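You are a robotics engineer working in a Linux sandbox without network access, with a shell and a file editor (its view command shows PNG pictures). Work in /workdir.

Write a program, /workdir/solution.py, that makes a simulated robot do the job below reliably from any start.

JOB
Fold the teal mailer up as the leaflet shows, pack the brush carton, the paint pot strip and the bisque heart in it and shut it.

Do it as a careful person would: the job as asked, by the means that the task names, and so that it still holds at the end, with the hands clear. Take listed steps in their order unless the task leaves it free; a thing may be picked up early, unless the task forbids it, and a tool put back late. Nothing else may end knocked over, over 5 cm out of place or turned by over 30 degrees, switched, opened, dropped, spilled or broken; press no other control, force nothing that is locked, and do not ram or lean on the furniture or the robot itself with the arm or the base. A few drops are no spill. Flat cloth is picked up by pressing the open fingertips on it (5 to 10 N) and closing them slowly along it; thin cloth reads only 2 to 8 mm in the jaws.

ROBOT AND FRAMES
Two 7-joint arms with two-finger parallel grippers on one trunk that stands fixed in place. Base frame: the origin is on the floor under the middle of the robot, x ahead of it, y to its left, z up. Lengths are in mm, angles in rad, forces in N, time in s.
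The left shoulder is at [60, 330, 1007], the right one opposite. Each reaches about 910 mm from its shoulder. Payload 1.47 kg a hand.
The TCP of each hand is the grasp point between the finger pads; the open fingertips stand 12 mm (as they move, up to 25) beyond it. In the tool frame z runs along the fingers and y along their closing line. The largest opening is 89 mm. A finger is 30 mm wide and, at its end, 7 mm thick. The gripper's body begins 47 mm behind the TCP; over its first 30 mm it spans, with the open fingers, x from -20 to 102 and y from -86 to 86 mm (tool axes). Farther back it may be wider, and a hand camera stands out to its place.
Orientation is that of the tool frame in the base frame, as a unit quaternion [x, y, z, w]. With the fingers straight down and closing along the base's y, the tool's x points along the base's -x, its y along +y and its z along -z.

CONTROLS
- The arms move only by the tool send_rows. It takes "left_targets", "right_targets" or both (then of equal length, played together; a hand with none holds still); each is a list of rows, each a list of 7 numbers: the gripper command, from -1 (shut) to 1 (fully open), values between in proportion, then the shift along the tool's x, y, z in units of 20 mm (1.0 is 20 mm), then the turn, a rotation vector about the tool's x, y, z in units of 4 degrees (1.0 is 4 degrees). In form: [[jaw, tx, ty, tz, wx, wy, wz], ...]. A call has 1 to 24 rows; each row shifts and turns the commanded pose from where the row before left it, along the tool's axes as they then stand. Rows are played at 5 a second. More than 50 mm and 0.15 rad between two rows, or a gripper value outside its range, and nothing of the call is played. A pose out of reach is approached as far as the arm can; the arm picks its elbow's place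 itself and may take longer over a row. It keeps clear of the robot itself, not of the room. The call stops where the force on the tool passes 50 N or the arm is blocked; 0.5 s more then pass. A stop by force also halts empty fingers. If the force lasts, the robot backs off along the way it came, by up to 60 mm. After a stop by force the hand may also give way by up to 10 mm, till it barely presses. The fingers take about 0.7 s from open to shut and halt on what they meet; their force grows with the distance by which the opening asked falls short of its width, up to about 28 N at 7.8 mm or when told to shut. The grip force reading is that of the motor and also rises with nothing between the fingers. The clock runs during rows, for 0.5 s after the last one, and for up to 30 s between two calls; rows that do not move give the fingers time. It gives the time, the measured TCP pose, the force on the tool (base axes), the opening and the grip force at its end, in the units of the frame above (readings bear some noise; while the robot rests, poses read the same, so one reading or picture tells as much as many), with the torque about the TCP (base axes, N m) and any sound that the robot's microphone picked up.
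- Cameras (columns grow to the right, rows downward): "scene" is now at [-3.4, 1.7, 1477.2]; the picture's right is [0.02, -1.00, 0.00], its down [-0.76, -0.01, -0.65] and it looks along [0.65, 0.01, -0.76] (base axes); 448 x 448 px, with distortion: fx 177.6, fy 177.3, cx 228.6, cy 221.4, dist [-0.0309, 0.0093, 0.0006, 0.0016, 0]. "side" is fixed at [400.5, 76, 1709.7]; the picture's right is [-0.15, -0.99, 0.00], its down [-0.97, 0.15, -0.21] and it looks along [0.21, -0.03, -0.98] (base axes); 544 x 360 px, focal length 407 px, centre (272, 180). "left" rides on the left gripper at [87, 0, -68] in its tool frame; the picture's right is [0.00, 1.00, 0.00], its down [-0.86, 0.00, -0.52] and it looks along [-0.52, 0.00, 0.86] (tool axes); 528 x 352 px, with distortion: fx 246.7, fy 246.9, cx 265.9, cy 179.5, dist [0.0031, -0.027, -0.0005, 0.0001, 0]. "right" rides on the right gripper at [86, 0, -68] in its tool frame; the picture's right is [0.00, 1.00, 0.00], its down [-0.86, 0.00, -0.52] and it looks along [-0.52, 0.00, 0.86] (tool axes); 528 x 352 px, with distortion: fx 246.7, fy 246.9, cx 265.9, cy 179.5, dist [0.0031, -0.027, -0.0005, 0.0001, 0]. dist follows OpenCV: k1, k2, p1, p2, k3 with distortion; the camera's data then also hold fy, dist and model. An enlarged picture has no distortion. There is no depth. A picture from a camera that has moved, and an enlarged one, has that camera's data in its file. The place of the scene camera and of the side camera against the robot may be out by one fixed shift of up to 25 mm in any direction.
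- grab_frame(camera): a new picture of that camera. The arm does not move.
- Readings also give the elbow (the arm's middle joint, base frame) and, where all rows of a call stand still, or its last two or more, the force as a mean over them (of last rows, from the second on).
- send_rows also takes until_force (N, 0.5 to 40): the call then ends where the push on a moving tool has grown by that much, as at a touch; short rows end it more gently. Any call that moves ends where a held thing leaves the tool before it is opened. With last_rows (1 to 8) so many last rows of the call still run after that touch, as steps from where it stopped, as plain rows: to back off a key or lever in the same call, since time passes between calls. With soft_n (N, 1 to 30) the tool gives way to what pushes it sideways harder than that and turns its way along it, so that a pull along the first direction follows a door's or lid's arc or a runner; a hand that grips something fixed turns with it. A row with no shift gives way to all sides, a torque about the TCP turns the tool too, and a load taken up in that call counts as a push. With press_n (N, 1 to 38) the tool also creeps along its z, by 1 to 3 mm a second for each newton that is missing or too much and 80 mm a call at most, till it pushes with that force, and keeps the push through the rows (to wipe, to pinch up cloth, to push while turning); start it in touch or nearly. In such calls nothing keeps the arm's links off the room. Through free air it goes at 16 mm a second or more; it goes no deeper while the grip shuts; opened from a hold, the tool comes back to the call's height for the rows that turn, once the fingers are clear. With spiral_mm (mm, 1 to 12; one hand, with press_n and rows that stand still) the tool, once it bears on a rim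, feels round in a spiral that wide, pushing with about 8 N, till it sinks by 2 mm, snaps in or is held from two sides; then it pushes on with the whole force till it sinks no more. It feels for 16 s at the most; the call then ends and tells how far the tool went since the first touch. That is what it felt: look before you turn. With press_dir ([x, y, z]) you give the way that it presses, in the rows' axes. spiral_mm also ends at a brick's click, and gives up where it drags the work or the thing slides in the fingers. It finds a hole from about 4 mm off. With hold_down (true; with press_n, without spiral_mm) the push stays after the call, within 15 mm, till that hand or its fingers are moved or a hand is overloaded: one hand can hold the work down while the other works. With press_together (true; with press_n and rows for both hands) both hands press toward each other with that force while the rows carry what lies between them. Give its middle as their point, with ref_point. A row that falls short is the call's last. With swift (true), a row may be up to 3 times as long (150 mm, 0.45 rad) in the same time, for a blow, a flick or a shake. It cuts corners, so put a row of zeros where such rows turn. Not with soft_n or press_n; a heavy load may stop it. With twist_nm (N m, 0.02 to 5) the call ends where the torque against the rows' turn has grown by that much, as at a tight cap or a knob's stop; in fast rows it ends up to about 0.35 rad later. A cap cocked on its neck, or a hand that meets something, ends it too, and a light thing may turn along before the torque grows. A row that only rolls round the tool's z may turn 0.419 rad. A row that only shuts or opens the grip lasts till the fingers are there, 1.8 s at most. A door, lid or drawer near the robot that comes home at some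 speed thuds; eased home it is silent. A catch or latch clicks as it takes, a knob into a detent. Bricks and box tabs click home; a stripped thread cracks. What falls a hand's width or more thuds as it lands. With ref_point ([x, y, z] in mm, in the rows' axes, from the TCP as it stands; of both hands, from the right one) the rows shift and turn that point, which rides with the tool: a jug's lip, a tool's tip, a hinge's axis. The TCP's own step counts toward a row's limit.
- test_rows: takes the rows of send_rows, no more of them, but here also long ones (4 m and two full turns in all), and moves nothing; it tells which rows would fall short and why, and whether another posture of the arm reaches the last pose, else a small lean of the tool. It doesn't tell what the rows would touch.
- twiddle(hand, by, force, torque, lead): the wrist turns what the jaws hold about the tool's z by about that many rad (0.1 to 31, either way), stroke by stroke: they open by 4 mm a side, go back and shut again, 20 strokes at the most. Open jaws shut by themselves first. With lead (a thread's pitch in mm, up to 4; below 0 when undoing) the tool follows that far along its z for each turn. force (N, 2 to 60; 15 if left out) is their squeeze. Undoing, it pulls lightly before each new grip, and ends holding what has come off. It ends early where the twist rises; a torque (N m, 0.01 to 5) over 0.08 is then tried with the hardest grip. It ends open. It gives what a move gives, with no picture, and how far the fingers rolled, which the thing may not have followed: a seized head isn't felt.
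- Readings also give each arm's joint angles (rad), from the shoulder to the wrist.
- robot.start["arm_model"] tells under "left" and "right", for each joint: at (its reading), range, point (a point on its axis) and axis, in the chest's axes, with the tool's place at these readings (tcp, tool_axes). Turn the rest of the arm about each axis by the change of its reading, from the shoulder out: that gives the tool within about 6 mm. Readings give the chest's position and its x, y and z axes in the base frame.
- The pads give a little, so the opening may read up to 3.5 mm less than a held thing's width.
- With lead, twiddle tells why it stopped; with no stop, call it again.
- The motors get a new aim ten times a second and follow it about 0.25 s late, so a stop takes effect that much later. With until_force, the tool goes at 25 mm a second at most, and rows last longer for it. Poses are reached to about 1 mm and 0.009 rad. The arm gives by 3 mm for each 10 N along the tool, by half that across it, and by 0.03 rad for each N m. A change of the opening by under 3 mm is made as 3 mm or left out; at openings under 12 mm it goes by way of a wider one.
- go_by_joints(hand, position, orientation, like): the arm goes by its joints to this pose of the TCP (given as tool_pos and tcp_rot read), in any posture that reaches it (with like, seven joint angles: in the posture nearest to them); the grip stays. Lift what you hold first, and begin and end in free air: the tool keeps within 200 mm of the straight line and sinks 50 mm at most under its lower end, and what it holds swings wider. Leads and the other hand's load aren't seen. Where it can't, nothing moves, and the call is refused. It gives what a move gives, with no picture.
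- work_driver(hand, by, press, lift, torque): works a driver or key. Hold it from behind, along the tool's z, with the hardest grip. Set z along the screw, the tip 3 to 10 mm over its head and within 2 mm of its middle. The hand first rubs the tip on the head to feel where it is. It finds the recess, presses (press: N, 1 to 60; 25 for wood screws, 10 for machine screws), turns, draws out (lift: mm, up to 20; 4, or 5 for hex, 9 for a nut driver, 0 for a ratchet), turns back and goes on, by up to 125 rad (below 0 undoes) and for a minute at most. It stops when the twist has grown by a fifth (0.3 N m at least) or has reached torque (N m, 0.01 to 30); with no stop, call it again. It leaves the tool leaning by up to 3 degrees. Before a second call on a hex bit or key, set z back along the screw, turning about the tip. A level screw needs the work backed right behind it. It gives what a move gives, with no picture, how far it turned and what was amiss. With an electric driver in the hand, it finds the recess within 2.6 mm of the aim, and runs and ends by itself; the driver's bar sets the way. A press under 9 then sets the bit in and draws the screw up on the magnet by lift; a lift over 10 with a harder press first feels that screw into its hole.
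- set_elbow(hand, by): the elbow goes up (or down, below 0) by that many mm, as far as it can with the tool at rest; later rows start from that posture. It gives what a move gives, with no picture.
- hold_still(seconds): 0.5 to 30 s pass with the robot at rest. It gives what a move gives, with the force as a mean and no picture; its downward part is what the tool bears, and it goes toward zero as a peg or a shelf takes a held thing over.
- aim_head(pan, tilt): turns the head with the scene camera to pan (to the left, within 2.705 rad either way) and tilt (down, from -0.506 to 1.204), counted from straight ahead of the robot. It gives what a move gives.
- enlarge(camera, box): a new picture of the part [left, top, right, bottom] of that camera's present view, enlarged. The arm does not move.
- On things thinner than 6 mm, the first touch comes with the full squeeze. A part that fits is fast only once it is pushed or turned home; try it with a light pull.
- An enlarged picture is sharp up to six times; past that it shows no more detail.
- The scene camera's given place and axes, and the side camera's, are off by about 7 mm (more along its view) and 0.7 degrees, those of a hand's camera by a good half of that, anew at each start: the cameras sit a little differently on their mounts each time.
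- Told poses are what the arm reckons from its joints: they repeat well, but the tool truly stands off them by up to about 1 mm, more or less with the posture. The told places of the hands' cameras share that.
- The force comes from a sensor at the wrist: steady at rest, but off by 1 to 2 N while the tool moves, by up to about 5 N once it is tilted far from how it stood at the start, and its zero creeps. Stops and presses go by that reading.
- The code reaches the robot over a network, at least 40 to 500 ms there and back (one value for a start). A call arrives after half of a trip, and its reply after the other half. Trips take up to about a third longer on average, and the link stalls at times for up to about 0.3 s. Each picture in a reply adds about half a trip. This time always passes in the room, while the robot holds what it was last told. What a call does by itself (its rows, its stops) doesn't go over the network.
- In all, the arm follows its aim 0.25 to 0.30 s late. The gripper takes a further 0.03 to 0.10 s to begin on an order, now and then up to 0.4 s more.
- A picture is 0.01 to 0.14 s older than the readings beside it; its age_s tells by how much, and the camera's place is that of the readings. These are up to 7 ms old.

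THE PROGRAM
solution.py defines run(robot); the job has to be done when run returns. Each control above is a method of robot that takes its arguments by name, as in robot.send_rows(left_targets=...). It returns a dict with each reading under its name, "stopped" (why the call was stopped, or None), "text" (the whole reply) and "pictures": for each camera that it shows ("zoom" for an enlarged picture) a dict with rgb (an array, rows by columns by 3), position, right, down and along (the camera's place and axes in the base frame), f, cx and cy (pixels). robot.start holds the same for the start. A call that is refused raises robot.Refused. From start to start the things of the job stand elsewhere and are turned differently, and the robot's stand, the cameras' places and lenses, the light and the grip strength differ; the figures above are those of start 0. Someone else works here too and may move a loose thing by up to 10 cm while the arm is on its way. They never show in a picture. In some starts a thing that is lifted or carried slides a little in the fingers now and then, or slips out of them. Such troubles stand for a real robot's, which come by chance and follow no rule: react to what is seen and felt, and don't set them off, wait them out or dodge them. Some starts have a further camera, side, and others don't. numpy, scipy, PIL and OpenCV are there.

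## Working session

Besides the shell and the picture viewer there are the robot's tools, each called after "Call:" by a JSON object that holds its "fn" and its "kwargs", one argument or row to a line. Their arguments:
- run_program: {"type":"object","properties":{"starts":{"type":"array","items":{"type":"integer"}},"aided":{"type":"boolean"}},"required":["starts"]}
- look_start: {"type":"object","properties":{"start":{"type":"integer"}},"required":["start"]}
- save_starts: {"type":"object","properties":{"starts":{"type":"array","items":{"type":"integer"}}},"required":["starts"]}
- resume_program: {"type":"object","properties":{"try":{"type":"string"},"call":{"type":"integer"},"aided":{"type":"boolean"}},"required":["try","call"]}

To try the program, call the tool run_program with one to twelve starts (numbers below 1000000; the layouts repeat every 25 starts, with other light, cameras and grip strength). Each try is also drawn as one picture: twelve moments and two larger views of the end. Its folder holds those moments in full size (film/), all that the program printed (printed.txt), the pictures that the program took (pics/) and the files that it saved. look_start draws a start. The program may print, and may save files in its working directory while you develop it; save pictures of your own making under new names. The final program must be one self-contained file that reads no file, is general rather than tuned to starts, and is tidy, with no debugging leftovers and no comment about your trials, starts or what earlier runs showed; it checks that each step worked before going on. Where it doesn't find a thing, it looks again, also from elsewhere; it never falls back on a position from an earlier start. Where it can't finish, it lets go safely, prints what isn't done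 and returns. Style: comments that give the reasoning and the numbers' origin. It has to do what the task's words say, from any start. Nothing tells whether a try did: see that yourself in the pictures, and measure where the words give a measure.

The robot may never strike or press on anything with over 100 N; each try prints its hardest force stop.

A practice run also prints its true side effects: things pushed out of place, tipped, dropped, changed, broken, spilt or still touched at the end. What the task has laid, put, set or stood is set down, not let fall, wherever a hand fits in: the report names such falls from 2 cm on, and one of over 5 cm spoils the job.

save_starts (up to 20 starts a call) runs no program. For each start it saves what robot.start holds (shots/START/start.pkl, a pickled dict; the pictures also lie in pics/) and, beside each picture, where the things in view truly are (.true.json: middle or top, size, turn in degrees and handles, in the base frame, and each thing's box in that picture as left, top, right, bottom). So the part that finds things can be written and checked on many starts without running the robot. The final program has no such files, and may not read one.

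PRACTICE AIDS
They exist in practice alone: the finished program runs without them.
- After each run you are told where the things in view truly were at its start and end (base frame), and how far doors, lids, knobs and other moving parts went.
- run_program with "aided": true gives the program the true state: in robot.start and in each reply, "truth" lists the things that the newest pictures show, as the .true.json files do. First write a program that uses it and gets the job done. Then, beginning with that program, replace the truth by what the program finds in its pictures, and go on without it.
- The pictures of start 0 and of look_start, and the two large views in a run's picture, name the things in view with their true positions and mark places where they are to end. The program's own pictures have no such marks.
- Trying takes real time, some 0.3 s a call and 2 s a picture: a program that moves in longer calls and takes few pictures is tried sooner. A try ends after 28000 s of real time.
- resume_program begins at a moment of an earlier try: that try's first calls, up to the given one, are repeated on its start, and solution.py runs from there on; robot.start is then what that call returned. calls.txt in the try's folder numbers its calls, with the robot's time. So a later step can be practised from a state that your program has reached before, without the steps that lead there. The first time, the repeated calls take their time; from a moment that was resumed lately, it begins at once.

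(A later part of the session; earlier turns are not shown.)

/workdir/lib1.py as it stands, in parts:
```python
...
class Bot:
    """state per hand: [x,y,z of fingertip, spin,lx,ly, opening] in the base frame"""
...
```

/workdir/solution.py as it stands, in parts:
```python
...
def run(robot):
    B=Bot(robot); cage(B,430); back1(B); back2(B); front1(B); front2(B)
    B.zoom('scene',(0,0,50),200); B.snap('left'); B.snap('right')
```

```bash
cd /workdir; ls; cat lib1.py; cat steps.py
```

```text
chk.py
dry.py
lib0.py
lib1.py
model.py
mont.py
pics
pr.sh
runs
shots
solution.py
start0
steps.py
t1.py
v
vis.py
import numpy as np, pickle
from scipy.spatial.transform import Rotation as Rot
def unit(v): v=np.asarray(v,float); return v/np.linalg.norm(v)
def rz(d): return Rot.from_euler('z',d,degrees=True).as_matrix()
def az(d): return np.array([np.cos(np.radians(d)),np.sin(np.radians(d)),0])
def orient(spin,lx,ly):
    """spin: azimuth of the camera side; (lx,ly): lean of the body in degrees toward +x,+y"""
    x=az(spin); z=np.array([0,0,-1.]); R=np.column_stack([x,np.cross(z,x),z])
    return Rot.from_rotvec(np.radians([-ly,lx,0])).as_matrix()@R
def params(R,near):
    up=-R[:,2]; a=np.degrees(np.arccos(np.clip(up[2],-1,1))); n=np.hypot(up[0],up[1])
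    lx,ly=(up[:2]/n*a) if n>1e-9 else (0,0)
    x=Rot.from_rotvec(np.radians([ly,-lx,0])).as_matrix()@R[:,0]
    s=np.degrees(np.arctan2(x[1],x[0])); s+=360*np.round((near-s)/360)
    return np.array([s,lx,ly])
def tiplen(w):
    a=np.arcsin(np.clip((w/2-8.9)/55,-1,1)); return 55*np.cos(a)-29.8
SH={'front wall':'F','back wall':'B','lid':'LID','tuck flap':'T','left front ear':'lfe','right front ear':'rfe','left back ear':'lbe','right back ear':'rbe','left outer wall':'lo','right outer wall':'ro','left wall top':'lt','right wall top':'rt','left inner wall':'li','right inner wall':'ri','left lid wing':'lw','right lid wing':'rw'}
def truth(r):
    th={t['name']:t for t in r.get('truth',[])}
    m=th.get('teal mailer')
    s='' if m is None else f"M{[int(v) for v in m['centre']]} {m['yaw']+90:.0f} t{m['tilt']} "
    return s+' '.join(f"{v}={th['teal mailer '+k]['now']:.0f}" for k,v in SH.items() if 'teal mailer '+k in th and abs(th['teal mailer '+k]['now'])>0.4)
class Bot:
    """state per hand: [x,y,z of fingertip, spin,lx,ly, opening] in the base frame"""
    def __init__(s,robot):
        s.r=robot; s.last=robot.start; s.q={}
        for h,sg in(('left',1),('right',-1)):
            j7=s.last[h+'_joint angles'][6]
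            w=s.last[h+'_grip_width']
            s.q[h]=np.array([0,0,0,180+sg*np.degrees(j7+2.6),0,0,w if w>2 else 0]); s.sync(h)
        s.o=np.array([0,0,750.]); s.yaw=0; s.edge=430
        s.cams={k:v for k,v in robot.start.get('pictures',{}).items() if k in('scene','side')}
    def sync(s,h):
        R=Rot.from_quat(s.last[h+'_tcp_rot']).as_matrix(); q=s.q[h]
        q[:3]=np.array(s.last[h+'_tool_pos'])+R[:,2]*tiplen(q[6]); q[3:6]=params(R,q[3])
    def aid(s):
        if not any(t['name']=='teal mailer' for t in s.last.get('truth',[])): s.last={**s.last,'truth':s.r.grab_frame(camera='side')['truth']}
        m={t['name']:t for t in s.last['truth']}['teal mailer']; s.o=np.array([*m['centre'][:2],750.]); s.yaw=m['yaw']+90
    def base(s,b):
        R=rz(s.yaw); return np.array([*(s.o+R@b[:3]),b[3]+s.yaw,*(R[:2,:2]@b[4:6]),b[6]])
    def box(s,q):
        R=rz(-s.yaw); return np.array([*(R@(q[:3]-s.o)),q[3]-s.yaw,*(R[:2,:2]@q[4:6]),q[6]])
    def at(s,h): return s.box(s.q[h])
    def full(s,prev,w):
        b=prev.copy()
        for i,v in enumerate(w):
            if v is not None: b[i]=v
        return b
    def tcp(s,q):
        R=orient(*q[3:6]); return q[:3]-R[:,2]*tiplen(q[6]),R
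    def exp(s,**a): pass
    def check(s,seq,c,kw): pass
    def move(s,left=None,right=None,step=35,turn=7,c=0,**kw):
        """each: list of waypoints (x,y,z,spin,lx,ly,w) in the box frame; None keeps"""
        ways={h:w for h,w in(('left',left),('right',right)) if w is not None}
        ways={h:(w if isinstance(w,list) else [w]) for h,w in ways.items()}
        N=max(map(len,ways.values())); seq={h:[s.q[h].copy()] for h in ways}
        for i in range(N):
            tg={h:s.base(s.full(s.box(seq[h][-1]),w[i] if i<len(w) else ())) for h,w in ways.items()}
            n=1
            for h in ways:
                a,b=seq[h][-1],tg[h]; d=b-a
                n=max(n,np.linalg.norm(d[:3])/step,(abs(d[3])+np.linalg.norm(d[4:6]))/turn,abs(d[6])/max(step,3))
            n=int(np.ceil(n-1e-6))
            for h in ways:
                a=seq[h][-1]; seq[h]+=[a+(tg[h]-a)*(k+1)/n for k in range(n)]
        for h in ways:
            for q in seq[h]:
                p,R=s.tcp(q); k=59+27*np.sin(np.pi/2*q[6]/89)
                P=np.array([(x,y,z) for x,a,z in((102,17,-53),(130,17,-80),(130,17,-126),(8,k,-54),(-8,k,-54),(37,56,-90),(-37,56,-90),(26,54,-58),(-26,54,-58)) for y in(-a,a)])@R.T+p
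                if ((P[:,2]<753)&(P[:,0]>s.edge-3)).any(): print('GUARD',h,s.box(q).round()); raise SystemExit
        s.check(seq,c,kw)
        rows={}
        for h in ways:
            P=[s.tcp(q) for q in seq[h]]
            rows[h]=[[float(v) for v in(np.clip(q[6]/44.4-1,-1,1),*(R0.T@(p1-p0)/20),*(np.degrees(Rot.from_matrix(R0.T@R1).as_rotvec())/4))] for (p0,R0),(p1,R1),q in zip(P,P[1:],seq[h][1:])]
        n=len(next(iter(rows.values())))
        for i in range(0,n,24):
            s.last=s.r.send_rows(**{h+'_targets':r[i:i+24] for h,r in rows.items()},**kw)
            for h in ways: s.q[h]=seq[h][min(i+24,n)].copy()
            if s.last['stopped']:
                if 'as was asked' not in s.last['stopped']: print('STOP',s.last['stopped'][:200])
                for h in ways: s.sync(h)
                return s.last
        for h in ways:
            e=np.linalg.norm(s.tcp(s.q[h])[0]-s.last[h+'_tool_pos'])
            if e>1.5 and np.linalg.norm(s.last[h+'_force'])<2 and 'press_n' not in kw: s.sync(h)
            if e>7: print('SHORT',h,round(e,1),s.last[h+'_joint angles'],s.last[h+'_elbow'],[l for l in s.last['text'].split('\n') if ':' not in l or 'short' in l])
            if e>25: raise SystemExit
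        return s.last
    def L(s,*w,**kw): return s.move(left=list(w) if isinstance(w[0],tuple) else [w],**kw)
    def R(s,*w,**kw): return s.move(right=list(w) if isinstance(w[0],tuple) else [w],**kw)
    def H(s,h,*w,**kw): return s.move(**{h:list(w) if isinstance(w[0],tuple) else [w]},**kw)
    def press(s,h,n,d=(0,0,-1),rows=5):
        R=orient(*s.q[h][3:6]); j=float(np.clip(s.q[h][6]/44.4-1,-1,1))
        s.last=s.r.send_rows(**{h+'_targets':[[j,0,0,0,0,0,0]]*rows},press_n=n,press_dir=[float(v) for v in R.T@rz(s.yaw)@np.array(d,float)],hold_down=True); s.sync(h)
    def still(s,t=0.5): s.last=s.r.hold_still(seconds=t)
    def meas(s,h):
        r=s.last; R=Rot.from_quat(r[h+'_tcp_rot']).as_matrix()
        return rz(-s.yaw)@(np.array(r[h+'_tool_pos'])+R[:,2]*tiplen(r[h+'_grip_width'])-s.o)
    def force(s,h): return rz(-s.yaw)@np.array(s.last.get(h+'_mean force',s.last[h+'_force']))
    def say(s,tag,hs='lr'):
        r=s.last; out=[tag]
        for h in('left','right'):
            if h[0] in hs: out.append(f"{h[0]}({' '.join('%.1f'%v for v in s.meas(h))}) F({' '.join('%.1f'%v for v in s.force(h))})")
        snd=[l for l in r['text'].split('\n') if 'sound' in l or 'heard' in l or 'click' in l]
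        print(*out,truth(r),*snd)
    def zoom(s,cam='scene',p=(0,0,20),half=150):
        if cam not in s.cams: s.cams[cam]=s.r.grab_frame(camera=cam)['pictures'][cam]
        z=s.cams[cam]
        d=s.o+rz(s.yaw)@np.array(p,float)-z['position']; k=z['f']/(d@z['along'])
        u=z['cx']+k*(d@z['right']); v=z['cy']+k*(d@z['down']); w=half*k
        r=s.r.enlarge(camera=cam,box=[int(u-w),int(v-w),int(u+w),int(v+w)]); s.last={**s.last,'truth':r.get('truth',[])}; return r
    def snap(s,cam):
        r=s.r.grab_frame(camera=cam); s.last={**s.last,'truth':r.get('truth',[])}; return r['pictures'][cam]
_=None
TIPPTS=np.array([(x,y,0) for x in(-15,15) for y in(-7,7)]+[(x,y,-10) for x in(-10,10) for y in(-15,15)],float)
def touch(p,n,spin,lx,ly):
    """tip state such that the shut fingertip touches the plane through p (normal n toward the finger)"""
    n=unit(n); P=TIPPTS@orient(spin,lx,ly).T
    return (*(np.array(p,float)-n*(P@n).min()),spin,lx,ly)
def wall(a,r,y,spin,lx,ly,g=1):
    t=np.radians(a); n=np.array([g*np.sin(t),0,-np.cos(t)])
    return touch(np.array([g*(45.5+r*np.cos(t)),y,1.5+r*np.sin(t)])+1.5*n,n,spin,lx,ly)
def swing(q,pt,axis,a,b=None):
    """state q carried about a hinge by a degrees, the hand itself turning by b"""
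    f=lambda d:Rot.from_rotvec(np.radians(d)*np.array(axis,float)).as_matrix()
    return (*(np.array(pt)+f(a)@(np.array(q[:3])-pt)),*params(f(a if b is None else b)@orient(*q[3:6]),q[3]))
def cage(B,edge,yt=None):
    B.aid(); o0,y0=B.o.copy(),B.yaw
    B.move(left=(106.5,114,120,450,0,0,0),right=(106.5,-114,120,-90,0,0,0),turn=8)
    B.move(left=(_,_,8),right=(_,_,8))
    for h in('left','right'):
        B.H(h,_,_,-4,until_force=2,step=2); B.say('touch',h[0])
    zl,zr=B.at('left')[2],B.at('right')[2]
    o1=np.array([edge+60,o0[1] if yt is None else yt,750.])
    n=int(max(abs(y0)/5,np.linalg.norm(o1-o0)/15))+1
    W={'left':[],'right':[]}
    for k in np.arange(1,n+1)/n:
        for h,g,sp,z in(('left',1,450,zl),('right',-1,-90,zr)):
            p=rz(-y0)@(k*(o1-o0))+rz(-k*y0)@[106.5,114*g,z+0.3]
            W[h].append((*p,sp-k*y0))
    B.move(**W,step=3,turn=1.2); B.say('dragged')
    B.move(left=(_,_,60),right=(_,_,60)); B.aid(); B.say('up'); print(B.o,B.yaw)
def hold(B,h,q,n=28):
    B.H(h,*q[:2],q[2]+12,*q[3:]); B.H(h,_,_,q[2]-12,until_force=15,step=3); B.press(h,n); B.say('hold',h[0])
def angle(B,h,g):
    P=TIPPTS[:4]@orient(*B.at(h)[3:6]).T+B.meas(h); x=g*P[:,0]-45.5; z=P[:,2]-1.5
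    return np.degrees(np.arctan2(z,x)+np.arcsin(1.5/np.hypot(x,z))).max()
def over(B,h,g,goal,w):
    a=goal
    for i in range(4):
        B.H(h,*wall(a,*w,g=g),step=3,c=1); B.snap(h); got=angle(B,h,g); B.say(f'cmd {a:.0f} got {got:.0f}',h[0])
        if got>goal-1.5: break
        a+=goal-got
def back1(B):
    B.move(left=(152,170,70,270,0,45,0),right=(-107,-25,40,180,0,0,0),turn=8)
    B.R(_,_,6,c=1); B.R(_,_,-8,step=2,c=1); B.L(152,150,24,270,0,72,c=1); q0=(152,55,24,270,0,72); B.L(*q0,c=1); B.say('under')
    B.R(_,_,8,step=3,c=1); B.say('rest')
    B.R((_,_,45),(-18,-10,55,180,-58,-18)); hold(B,'right',(-18,-10,22))
    sw=lambda a:swing(q0,(45.5,0,1.5),(0,-1,0),a,min(a,70))
    B.L(*[sw(a) for a in range(10,121,10)],step=12,c=1); B.snap('left'); B.say('B1')
    B.L(*[sw(a) for a in range(100,35,-10)],step=20,c=1); B.exp(B=76,lw=18)
    B.L((_,170),(135,170,70,360,10,35),(110,40,45,360,20,33)); B.snap('left'); B.say('free'); B.aid()
def back2(B,goal=152):
    B.L(*[wall(*w) for w in[(70,52,38,360,22,33),(95,48,35,360,20,30),(115,46,30,360,12,25),(135,46,25,360,5,20)]],step=8,c=1); B.snap('left'); B.say('B135')
    over(B,'left',1,goal,(46,25,360,0,20)); B.still(3)
    B.L(*[wall(a,46,30,360,l,25) for a,l in((135,5),(115,12),(95,20),(75,23))],step=10,c=1); B.exp(B=88)
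    B.L((95,70,70,360,15,30),(110,200,90)); let(B,'right'); B.R(-60,-20,70,180,-30,-10); B.snap('left'); B.say('free'); B.aid()
def let(B,h):
    B.H(h,_,_,B.at(h)[2]+22,c=1,step=12); B.sync(h)
def front1(B):
    B.move(left=[(60,220,100,270,0,35),(-5,190,100,180,-5,35),(-5,45,50)],right=[(-90,-70,120,180,-10,0),(-120,-70,120,0,-10,0),(-125,-30,50,0,-42,-10)],turn=8); hold(B,'left',(-5,45,12))
    B.R((-123,-30,-30),(-98,-30,-30))
    w=(-30,0,-44,-10)
    B.R(*[wall(a,r,*w,g=-1) for a,r in[(-8,51),(10,50),(30,49),(50,48),(75,48),(100,48)]],step=8,c=1); B.snap('right'); B.say('F1'); print(B.last['right_joint angles'])
    B.R(*[wall(a,48,*w,g=-1) for a in(75,50,30)],step=15,c=1); B.exp(F=52); let(B,'left'); B.snap('right'); B.say('free'); B.aid()
def front2(B,goal=152):
    hold(B,'left',(22,58,12,180,-12,45)); w=(-20,0,-44,-10)
    B.R(*[wall(a,45,*w,g=-1) for a in(45,70,95,115,135)],step=8,c=1); B.snap('right'); B.say('F135')
    over(B,'right',-1,goal,(40,*w)); B.still(3)
    B.R(*[wall(a,42,*w,g=-1) for a in(135,115,95,75)],step=10,c=1); B.exp(F=88)
    B.R(-100,-40,90,0,-30,-10); let(B,'left'); B.L(0,130,100,180,-5,35); B.snap('right'); B.say('free'); B.aid()
```

```bash
cd /workdir; cat model.py; cat chk.py; cat dry.py; cat pr.sh
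```

```text
import numpy as np
from scipy.spatial.transform import Rotation as Rot
def _sym(half): return half+[(x,-y) for x,y in half[::-1]]
_EAR=[(48.5,80),(48.5,116),(50,119),(53,120),(83.5,120),(98.4,95),(99,80)]
_WING=[(104.8,72),(105.5,77.5),(108,85),(113,94),(121.5,103.5),(131,112),(141.8,119),(165.5,119),(182,72)]
PANELS={
 'floor':(None,None,None,_sym([(-45.5,83.2),(45.5,83.2)])),
 'F':('floor',(-45.5,0),(0,1),_sym([(-90.7,0.01),(-94,7.8),(-101.7,11),(-101.7,80),(-45.5,80)])),
 'B':('floor',(45.5,0),(0,-1),_sym([(45.5,80),(102.9,80)])),
 'LID':('B',(102.9,0),(0,-1),_sym([(102.9,72),(190.3,72)])),
 'T':('LID',(190.3,0),(0,-1),_sym([(190.3,66.5),(220,66.5),(229,64),(236,57.5),(239,48)])),
}
for _s,_g in(('l',1),('r',-1)):
    _m=lambda P,k=1:[(k*x,_g*y) for x,y in P]
    PANELS[_s+'fe']=('F',(0,80*_g),(_g,0),_m(_EAR,-1))
    PANELS[_s+'be']=('B',(0,80*_g),(_g,0),_m(_EAR))
    PANELS[_s+'o']=('floor',(0,83.2*_g),(_g,0),_m([(-46.5,83.2),(46.5,83.2),(46.5,140.3),(-46.5,140.3)]))
    PANELS[_s+'t']=(_s+'o',(0,140.3*_g),(_g,0),_m([(-42.3,140.3),(42.3,140.3),(42,147.1),(-42,147.1)]))
    PANELS[_s+'i']=(_s+'t',(0,147.1*_g),(_g,0),_m([(-42,147.1),(42,147.1),(39.2,200.7),(-39.2,200.7)]))
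    PANELS[_s+'w']=('LID',(0,72*_g),(_g,0),_m(_WING))
def frames(ang):
    T={}
    for n,(par,pt,ax,_) in PANELS.items():
        if par is None: T[n]=(np.eye(3),np.zeros(3)); continue
        R=Rot.from_rotvec(np.radians(ang.get(n,0))*np.array([*ax,0.])).as_matrix(); p=np.array([*pt,1.5])
        Rp,tp=T[par]; T[n]=(Rp@R,Rp@(p-R@p)+tp)
    return T
def on(ang,n,x,y,z=1.5):
    R,t=frames(ang)[n]; return R@np.array([x,y,z],float)+t
"""dev: clearances of the hands against the blank, table and each other; reach by IK"""
import numpy as np,pickle
from model import *
from lib1 import orient,tiplen,rz
def _box(x,y,z,d=4):
    g=[np.linspace(a,b,max(2,int(abs(b-a)/d)+1)) for a,b in(x,y,z)]
    P=np.stack(np.meshgrid(*g,indexing='ij'),-1); m=np.zeros(P.shape[:3],bool)
    m[[0,-1]]=m[:,[0,-1]]=m[:,:,[0,-1]]=True; return P[m]
def _seg(a,b,hw,t):
    out=[]
    for k in np.linspace(0,1,10):
        c=np.array(a)*(1-k)+np.array(b)*k
        out+=[(x,c[0]+dy,c[1]+dz) for x in(-hw,hw) for dy,dz in((t,0),(-t,0),(0,t),(0,-t))]
    return np.array(out)
_c={}
def hand(w):
    w=round(w)
    if w in _c: return _c[w]
    L=tiplen(w); h=w/2; P={}
    mir=lambda p:np.vstack([p,p*[1,-1,1]])
    P['pad']=mir(_box((-15,15),(h,h+7),(L-47,L),2.4))
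    P['back']=mir(np.vstack([_box((-10,10),(h+7,h+15),(L-47,L-9.5)),_box((-15,15),(h+5,h+18.5),(L-60,L-47))]))
    a=(h+11.5,L-53); k=(h+26+23*(w/89)*0+21,L-76-0*w)
    o=(59+27*np.sin(np.pi/2*w/89)**0.9,L-78+(w/89)*-8)
    P['link']=mir(np.vstack([_seg(a,(o[0]-6,o[1]),8,6),_seg((o[0]-6,o[1]),(40,-88),8,6),_seg(a,(20,-75),15,5)]))
    P['body']=np.vstack([_box((-26,26),(-54,54),(-90,-58.5),6),_box((-37,37),(-56,56),(-150,-90),8)])
    P['cam']=np.vstack([_box((72,102),(-17,17),(-83,-53),6),_box((88,130),(-17,17),(-126,-80),8),_box((37,100),(-10,10),(-150,-125),8)])
    t=np.linspace(0,2*np.pi,20); P['wrist']=np.array([(46*np.cos(u),46*np.sin(u),z) for u in t for z in range(-290,-149,14)])
    _c[w]=P; return P
def place(q):
    R=orient(*q[3:6]); p=np.array(q[:3],float)-R[:,2]*tiplen(q[6]); return {k:v@R.T+p for k,v in hand(q[6]).items()}
def pdist(P,poly):
    A=np.array(poly,float); Bv=np.roll(A,-1,0); d=Bv-A; Q=P[:,None,:2]-A
    t=np.clip((Q*d).sum(-1)/(d*d).sum(-1),0,1); e=np.linalg.norm(Q-t[...,None]*d,axis=-1).min(1)
    with np.errstate(all='ignore'): ins=(((A[:,1]>P[:,1:2])!=(Bv[:,1]>P[:,1:2]))&(Q[...,0]<d[:,0]*Q[...,1]/d[:,1])).sum(1)%2==1
    z=np.abs(P[:,2]-1.5)-1.5
    return np.where(ins,z,np.hypot(e,np.maximum(z,0)))
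def near(q,ang,lim=6,edge=-60):
    T=frames(ang); out=[]
    for k,P in place(q).items():
        for n,(R,t) in T.items():
            d=pdist((P-t)@R,PANELS[n][3]).min()
            if d<lim: out.append(f'{k}-{n}:{d:.0f}')
        d=np.hypot(np.maximum(P[:,2],0),np.maximum(edge-P[:,0],0)); d=np.where((P[:,2]<0)&(P[:,0]>edge),np.maximum(P[:,2],edge-P[:,0]),d).min()
        if d<lim: out.append(f'{k}-table:{d:.0f}')
    return out
from scipy.spatial import cKDTree
def apart(a,b):
    A=place(a);B=place(b); return min((cKDTree(p).query(r)[0].min().round(),k+'-'+j) for k,p in A.items() for j,r in B.items())
ARM=pickle.load(open('shots/0/start.pkl','rb'))['arm_model']
def fk(h,j):
    m=ARM[h]; R=np.eye(3); t=np.zeros(3); pts=[];axs=[]
    for p,a,d in zip(m['point'],m['axis'],np.array(j)-m['at']):
        p=np.array(p);a=np.array(a); pts.append(R@p+t); axs.append(R@a)
        Q=Rot.from_rotvec(a*d).as_matrix(); t=R@(p-Q@p)+t; R=R@Q
    return R@m['tcp']+t+[0,0,1007],R@np.array(m['tool_axes']).T,np.array(pts)+[0,0,1007],np.array(axs)
def reach(h,q,M=(545,50)):
    """least distance shoulder-wrist needed (max 649)"""
    R=orient(*q[3:6]); p=np.array(q[:3],float)+[*M,750]-R[:,2]*(tiplen(q[6])+149.8+97)
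    d=p-[60,330 if h=='left' else -330,1007]; a=d@R[:,2]; return np.hypot(a,np.sqrt(d@d-a*a)-76)
def show(h,qs,angs,other=None,lim=5):
    for q,a in zip(qs,angs if isinstance(angs,list) else [angs]*len(qs)):
        print(np.round(q).astype(int).tolist(),'reach %d'%max(reach(h,q,(545,y)) for y in(-50,150)),' '.join(near(q,a,lim)),'' if other is None else '| %d %s'%apart(q,other))
def ik(h,p,R,j0,it=150,fix=None):
    j=np.array(j0,float); lo,hi=np.array(ARM[h]['range']).T
    for _ in range(it):
        t,Q,pts,ax=fk(h,j); e=np.r_[(p-t)/200,Rot.from_matrix(R@Q.T).as_rotvec()]
        if np.abs(e).max()<1e-3: return j
        J=np.vstack([np.cross(ax,t-pts).T/200,ax.T]); d=J.T@np.linalg.solve(J@J.T+0.01*np.eye(6),e)
        j=np.clip(j+d*min(1,0.4/np.abs(d).max()),lo,hi)
def pose(q,M):
    R=orient(*q[3:6]); return np.array(q[:3],float)+[*M,750]-R[:,2]*tiplen(q[6]),R
"""dry run: python3 dry.py 'back1(B);back2(B)' ; prints near misses of free moves"""
import sys,inspect,numpy as np
import chk
exec(open('lib1.py').read()); exec(open('steps.py').read())
class Fake:
    def __init__(s):
        s.p={'left':np.array([431,170,1033.]),'right':np.array([429,-174,1026.])}; s.R={h:orient(180,0,0) for h in s.p}; s.w={h:88.8 for h in s.p}; s.start=s.rep()
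    def rep(s):
        r={'stopped':None,'text':'','pictures':{}}
        for h in s.p: r.update({h+'_tool_pos':s.p[h].copy(),h+'_tcp_rot':Rot.from_matrix(s.R[h]).as_quat(),h+'_force':[0,0,0],h+'_grip_width':s.w[h],h+'_joint angles':[0]*6+[-2.6],h+'_gripper_force':0,h+'_elbow':0})
        return r
    def send_rows(s,**k):
        for h in s.p:
            for r in k.get(h+'_targets',[]):
                s.p[h]=s.p[h]+s.R[h]@r[1:4]*20; s.R[h]=s.R[h]@Rot.from_rotvec(np.radians(r[4:])*4).as_matrix(); s.w[h]=(r[0]+1)*44.4
        return s.rep()
    def hold_still(s,**k): return s.rep()
class Dry(Bot):
    ang={}; lim=5
    def aid(s): pass
    def snap(s,*a): pass
    def zoom(s,*a): pass
    def say(s,*a): pass
    def exp(s,**a): s.ang={**s.ang,**a}
    def check(s,seq,c,kw):
        fr=[f for f in inspect.stack() if f.function not in('check','move','L','R','H','<listcomp>','hold')][0]
        if 'until_force' in kw:
            for h in seq:
                low=min(P[:,2].min() for P in chk.place(s.box(seq[h][-1])).values())
                if low<3:
                    for q in seq[h][1:]: q[2]=max(q[2],seq[h][-1][2]+3-low)
            return
        worst={}
        for h in seq:
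            o='left' if h=='right' else 'right'
            for i in range(1,len(seq[h])):
              for k in(0.5,1):
                q=s.box(seq[h][i-1]*(1-k)+k*seq[h][i]); qo=s.box(seq[o][i] if o in seq else s.q[o])
                items=[] if c else [(t.split(':')[0],float(t.split(':')[1])) for t in chk.near(q,s.ang,s.lim,s.edge-s.o[0])]
                if k==1 and np.linalg.norm(q[:3]-qo[:3])<330:
                    d,n=chk.apart(q,qo)
                    if d<20: items.append(('HANDS '+n,d))
                r=chk.reach(h,q,(540,0))
                if r>640: items.append(('reach',-r))
                for n,d in items:
                    if (h,n) not in worst or d<worst[h,n][0]: worst[h,n]=(d,q)
        if worst:
            h,_n=min(worst,key=lambda k:worst[k][0])
            print(f'{fr.function}:{fr.lineno}',' '.join(f'{h[0]}:{n}={d:.0f}' for (h,n),(d,q) in worst.items()),'@',worst[h,_n][1].round().astype(int).tolist())
B=Dry(Fake()); B.o=np.array([490,50,750.])
exec(sys.argv[1])
d=$(ls -d runs/* | tail -1); echo $d; cut -c1-${1:-230} $d/printed.txt
```

```bash
cd /workdir; cat > mk.sh <<'E'
cat lib1.py steps.py > solution.py; printf 'def run(robot):\n    B=Bot(robot)\n    %s\n' "$1" >> solution.py; python3 -m py_compile solution.py
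E
bash mk.sh "cage(B,430); back1(B); back2(B); front1(B); front2(B); B.zoom('scene',(0,0,50),200)"; tail -4 solution.py
```

```text
    B.R(-100,-40,90,0,-30,-10); let(B,'left'); B.L(0,130,100,180,-5,35); B.snap('right'); B.say('free'); B.aid()
def run(robot):
    B=Bot(robot)
    cage(B,430); back1(B); back2(B); front1(B); front2(B); B.zoom('scene',(0,0,50),200)
```

Call:
{"fn": "run_program", "kwargs": {
  "starts": [12],
  "aided": true
}}

```text
start 12: the program ran to its end; ended at 127 s after 70 calls; force stops 0; side effects: none; picture: runs/024_start12/film.png
truly, at the start (base frame, mm): teal mailer middle [577.0, 56.0, 751.0], turned -93.0 degrees; brush carton middle [738.0, -177.0, 758.0], turned 134.0 degrees; teal mailer inside top [581.0, 56.0, 753.0], turned -93.0 degrees; paint pot strip middle [717.0, 236.0, 758.0], turned -71.0 degrees; bisque heart middle [645.0, -281.0, 758.0], turned 4.0 degrees; teal mailer left front ear middle [511.0, 159.0, 751.0], turned to -0.0 degrees (shut 90.0, open 0.0); teal mailer front wall middle [504.0, 60.0, 751.0], turned to 0.0 degrees (shut 90.0, open 0.0); teal mailer right front ear middle [499.0, -39.0, 751.0], turned to -0.0 degrees (shut 90.0, open 0.0); teal mailer right inner wall middle [568.0, -119.0, 751.0], turned to -0.0 degrees (shut 90.0, open 0.0); teal mailer left outer wall middle [584.0, 168.0, 751.0], turned to -0.0 degrees (shut 90.0, open 0.0); teal mailer left wall top middle [585.0, 200.0, 751.0], turned to -0.0 degrees (shut 90.0, open 0.0); teal mailer right wall top middle [569.0, -88.0, 751.0], turned to -0.0 degrees (shut 90.0, open 0.0); teal mailer left inner wall middle [587.0, 231.0, 751.0], turned to -0.0 degrees (shut 90.0, open 0.0); teal mailer right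 outer wall middle [571.0, -56.0, 751.0], turned to -0.0 degrees (shut 90.0, open 0.0); drying fan plug middle [515.0, -422.0, 865.0], turned 0.0 degrees; teal mailer left back ear middle [655.0, 151.0, 751.0], turned to 0.0 degrees (shut 90.0, open 0.0)
truly, at the end (base frame, mm): teal mailer middle [501.0, 54.0, 751.0], turned -87.0 degrees; brush carton middle [738.0, -177.0, 758.0], turned 134.0 degrees; teal mailer inside top [505.0, 54.0, 753.0], turned -87.0 degrees; paint pot strip middle [717.0, 236.0, 758.0], turned -71.0 degrees; bisque heart middle [645.0, -281.0, 758.0], turned 4.0 degrees; teal mailer left lid wing middle [562.0, 149.0, 850.0], turned to 13.0 degrees (shut 90.0, open 0.0); teal mailer front wall middle [452.0, 51.0, 779.0], turned to 83.2 degrees (shut 90.0, open 0.0); teal mailer left front ear middle [446.0, 150.0, 778.0], turned to -4.3 degrees (shut 90.0, open 0.0); teal mailer left wall top middle [493.0, 197.0, 752.0], turned to -0.0 degrees (shut 90.0, open 0.0); teal mailer right front ear middle [456.0, -48.0, 778.0], turned to -4.3 degrees (shut 90.0, open 0.0); teal mailer left back ear middle [554.0, 155.0, 776.0], turned to -21.1 degrees (shut 90.0, open 0.0); teal mailer left inner wall middle [492.0, 228.0, 752.0], turned to -0.0 degrees (shut 90.0, open 0.0); teal mailer left outer wall middle [495.0, 166.0, 752.0], turned to 0.1 degrees (shut 90.0, open 0.0); teal mailer lid middle [572.0, 57.0, 849.0], turned to -6.7 degrees (shut 90.0, open 0.0); teal mailer right outer wall middle [507.0, -58.0, 752.0], turned to 0.1 degrees (shut 90.0, open 0.0); teal mailer tuck flap middle [594.0, 59.0, 914.0], turned to -1.3 degrees (shut 90.0, open 0.0)
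truly, parts that move: teal mailer left front ear turns from 90 (shut) to 0 (open) degrees: -0 at the start, -16.2 to -0 on the way, -4.3 at the end; teal mailer front wall turns from 90 (shut) to 0 (open) degrees: 0 at the start, -2.5 to 142.2 on the way, 83.2 at the end; teal mailer right front ear turns from 90 (shut) to 0 (open) degrees: -0 at the start, -16.2 to 1.6 on the way, -4.3 at the end; teal mailer right inner wall turns from 90 (shut) to 0 (open) degrees: -0 at the start, -0 to -0 on the way, -0 at the end; teal mailer left outer wall turns from 90 (shut) to 0 (open) degrees: -0 at the start, -0.1 to 0.3 on the way, 0.1 at the end; teal mailer left wall top turns from 90 (shut) to 0 (open) degrees: -0 at the start, -0 to -0 on the way, -0 at the end; teal mailer right wall top turns from 90 (shut) to 0 (open) degrees: -0 at the start, -0 to -0 on the way, -0 at the end; teal mailer left inner wall turns from 90 (shut) to 0 (open) degrees: -0 at the start, -0 to -0 on the way, -0 at the end
3, 0.489, 0.25] [214.1, 345.8, 1261.0] []
cmd 152 got 144 l(16.5 24.7 38.3) F(6.6 -0.7 8.1) M[488, 53, 751] -2 t0 F=1 B=142 LID=-7 T=-1 rfe=1 lbe=-14 rbe=-14 lw=17
SHORT left 12.7 [-0.34, 0.407, 0.766, 2.238, 0.103, 0.475, 0.25] [214.1, 345.8, 1261.0] []
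cmd 160 got 148 l(13.8 24.2 34.6) F(6.1 1.8 14.8) M[488, 53, 751] -2 t0 F=1 B=146 LID=-13 T=-2 rfe=1 lbe=-24 rbe=-24 lw=17
SHORT left 14.1 [-0.339, 0.41, 0.764, 2.243, 0.103, 0.468, 0.248] [215.0, 345.9, 1261.0] []
cmd 164 got 151 l(12.2 24.6 32.7) F(5.7 2.6 17.2) M[488, 53, 751] -2 t0 F=1 B=148 LID=-17 T=-2 rfe=1 lbe=-32 rbe=-32 lw=17
SHORT right 16.6 [2.075, 1.281, -1.122, 2.489, -0.009, -0.602, -1.431] [-38.0, -56.1, 1069.0] []
free l(109.5 199.7 90.3) F(0.4 0.0 -0.1) r(-60.2 -19.1 70.6) F(0.3 0.4 -0.7) M[487, 53, 751] -2 t0 F=1 B=87 LID=-7 T=-1 rfe=1 lbe=-21 rbe=-21 lw=17
hold l(-3.6 43.3 4.3) F(-5.3 5.4 24.9) M[488, 53, 751] -2 t0 F=1 B=86 LID=-7 rfe=1 lbe=-21 rbe=-21 lw=16
F1 l(-2.9 42.8 4.3) F(-3.8 4.2 28.1) r(-48.1 -28.3 52.4) F(-3.2 0.8 0.9) M[489, 52, 751] -1 t0 F=93 B=86 LID=-7 rfe=1 lbe=-21 lw=16
[1.491, 0.281, -0.658, 2.354, -1.766, 0.325, 2.618]
SHORT left 13.3 [-0.983, 0.911, 1.148, 2.402, -0.728, 0.279, -2.529] [236.0, 506.9, 1170.0] []
free l(-4.0 44.1 12.9) F(0.2 0.0 -0.2) r(-94.5 -29.4 10.9) F(-0.6 0.2 1.4) M[498, 55, 757] 2 t6 F=22 B=82 LID=-7 rfe=1 lbe=-21 lw=15
hold l(22.0 57.2 6.7) F(-4.8 6.1 26.0) M[499, 54, 751] 2 t0 F=33 B=78 LID=-7 rfe=1 lbe=-21 lw=13
F135 l(22.9 56.8 6.8) F(-2.9 3.7 26.1) r(-16.5 -19.3 36.2) F(-2.1 1.0 1.8) M[501, 53, 751] 3 t0 F=130 B=78 LID=-7 rfe=0 lbe=-21 lw=13
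cmd 152 got 144 r(-12.8 -19.4 31.1) F(-2.5 -0.9 9.1) M[501, 53, 751] 3 t0 F=137 B=78 LID=-7 lfe=-4 rfe=-4 lbe=-21 lw=13
cmd 160 got 148 r(-11.6 -19.4 29.7) F(-6.0 -2.1 13.4) M[501, 53, 751] 3 t0 F=139 B=78 LID=-7 lfe=-9 rfe=-9 lbe=-21 lw=13
SHORT right 7.3 [1.281, 0.452, -0.559, 2.164, -2.051, 0.199, 2.82] [134.7, -177.0, 1251.0] []
cmd 164 got 150 r(-11.1 -19.3 28.9) F(-7.0 -2.9 15.4) M[501, 53, 751] 3 t0 F=142 B=78 LID=-7 lfe=-14 rfe=-14 lbe=-21 lw=13
SHORT right 8.3 [1.279, 0.452, -0.559, 2.162, -2.051, 0.197, 2.82] [134.7, -177.0, 1251.0] []
cmd 167 got 150 r(-10.9 -19.3 28.7) F(-8.1 -3.3 17.0) M[502, 53, 751] 3 t0 F=142 B=78 LID=-7 lfe=-15 rfe=-15 lbe=-21 lw=13
SHORT left 14.0 [-1.056, 1.049, 1.075, 2.409, -0.806, 0.079, -2.602] [231.2, 539.0, 1131.0] []
free l(-0.1 129.8 100.4) F(0.2 -0.1 -0.1) r(-99.8 -39.9 90.1) F(0.0 0.3 -0.1) M[501, 54, 751] 3 t0 F=83 LID=-7 T=-1 lfe=-4 rfe=-4 lbe=-21 lw=13
```

```bash
cd /workdir; bash pr.sh 200 | head -20; ls runs/024_start12/pics
```

```text
runs/024_start12
touch l(107.2 114.1 -0.1) F(-0.2 -0.0 0.8) M[577, 56, 751] -3 t0 
touch r(106.2 -113.5 0.5) F(0.2 0.3 0.0) M[577, 56, 751] -3 t0 
dragged l(11.9 115.0 -0.2) F(0.3 0.1 0.1) r(25.3 -113.2 0.6) F(0.1 0.3 0.0) M[491, 55, 752] 0 t0 
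up l(103.8 115.5 59.4) F(0.0 0.1 -0.1) r(104.3 -113.0 59.5) F(0.1 0.1 -0.6) M[491, 55, 752] 0 t0 
[491.  55. 750.] 0.0
under l(152.4 54.7 23.8) F(0.1 -0.1 -0.3) r(-107.6 -25.0 -8.8) F(-0.3 0.4 1.0) M[486, 53, 770] -1 t18 F=-2
rest l(152.6 55.2 23.9) F(0.2 0.0 -0.3) r(-107.2 -25.0 7.6) F(-0.1 0.4 -0.6) M[486, 53, 769] -1 t14 F=-2 rfe=1 lw=1
SHORT right 7.5 [2.075, 1.307, -1.114, 2.482, 0.016, -0.606, -1.421] [-37.9, -54.0, 1061.1] []
hold r(-16.2 -9.8 15.2) F(-4.0 -2.6 23.4) M[488, 53, 751] -2 t0 F=1 B=20 LID=6 rfe=1 ro=1 lw=23
B1 l(-21.7 57.1 86.3) F(9.7 2.3 3.9) r(-16.6 -9.7 15.3) F(-6.1 -2.8 26.2) M[488, 53, 751] -2 t0 F=1 B=137 LID=2 T=-7 rfe=1 lbe=-3 rbe=-3 lw=38
free l(111.1 40.7 44.3) F(0.5 0.0 -0.3) r(-16.2 -9.6 15.2) F(-3.6 -1.9 26.8) M[488, 53, 751] -2 t0 F=1 B=66 LID=1 T=-1 rfe=1 lbe=-1 rbe=-1 lw=17
B135 l(23.3 24.3 44.1) F(2.1 0.4 0.8) r(-12.8 -7.9 15.2) F(-3.9 -2.0 27.1) M[488, 53, 751] -2 t0 F=1 B=132 LID=1 T=-1 rfe=1 lbe=-1 rbe=-1 lw=17
SHORT left 8.5 [-0.344, 0.405, 0.768, 2.225, 0.103, 0.489, 0.25] [214.1, 345.8, 1261.0] []
cmd 152 got 144 l(16.5 24.7 38.3) F(6.6 -0.7 8.1) M[488, 53, 751] -2 t0 F=1 B=142 LID=-7 T=-1 rfe=1 lbe=-14 rbe=-14 lw=17
SHORT left 12.7 [-0.34, 0.407, 0.766, 2.238, 0.103, 0.475, 0.25] [214.1, 345.8, 1261.0] []
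cmd 160 got 148 l(13.8 24.2 34.6) F(6.1 1.8 14.8) M[488, 53, 751] -2 t0 F=1 B=146 LID=-13 T=-2 rfe=1 lbe=-24 rbe=-24 lw=17
SHORT left 14.1 [-0.339, 0.41, 0.764, 2.243, 0.103, 0.468, 0.248] [215.0, 345.9, 1261.0] []
cmd 164 got 151 l(12.2 24.6 32.7) F(5.7 2.6 17.2) M[488, 53, 751] -2 t0 F=1 B=148 LID=-17 T=-2 rfe=1 lbe=-32 rbe=-32 lw=17
SHORT right 16.6 [2.075, 1.281, -1.122, 2.489, -0.009, -0.602, -1.431] [-38.0, -56.1, 1069.0] []
000_left.json
000_left.png
000_right.json
000_right.png
000_scene.json
000_scene.png
000_side.json
000_side.png
028_left.json
028_left.png
033_left.json
033_left.png
036_left.json
036_left.png
038_left.json
038_left.png
040_left.json
040_left.png
042_left.json
042_left.png
050_left.json
050_left.png
061_right.json
061_right.png
065_right.json
065_right.png
071_right.json
071_right.png
073_right.json
073_right.png
076_right.json
076_right.png
078_right.json
078_right.png
080_right.json
080_right.png
087_right.json
087_right.png
088_zoom.json
088_zoom.png
```

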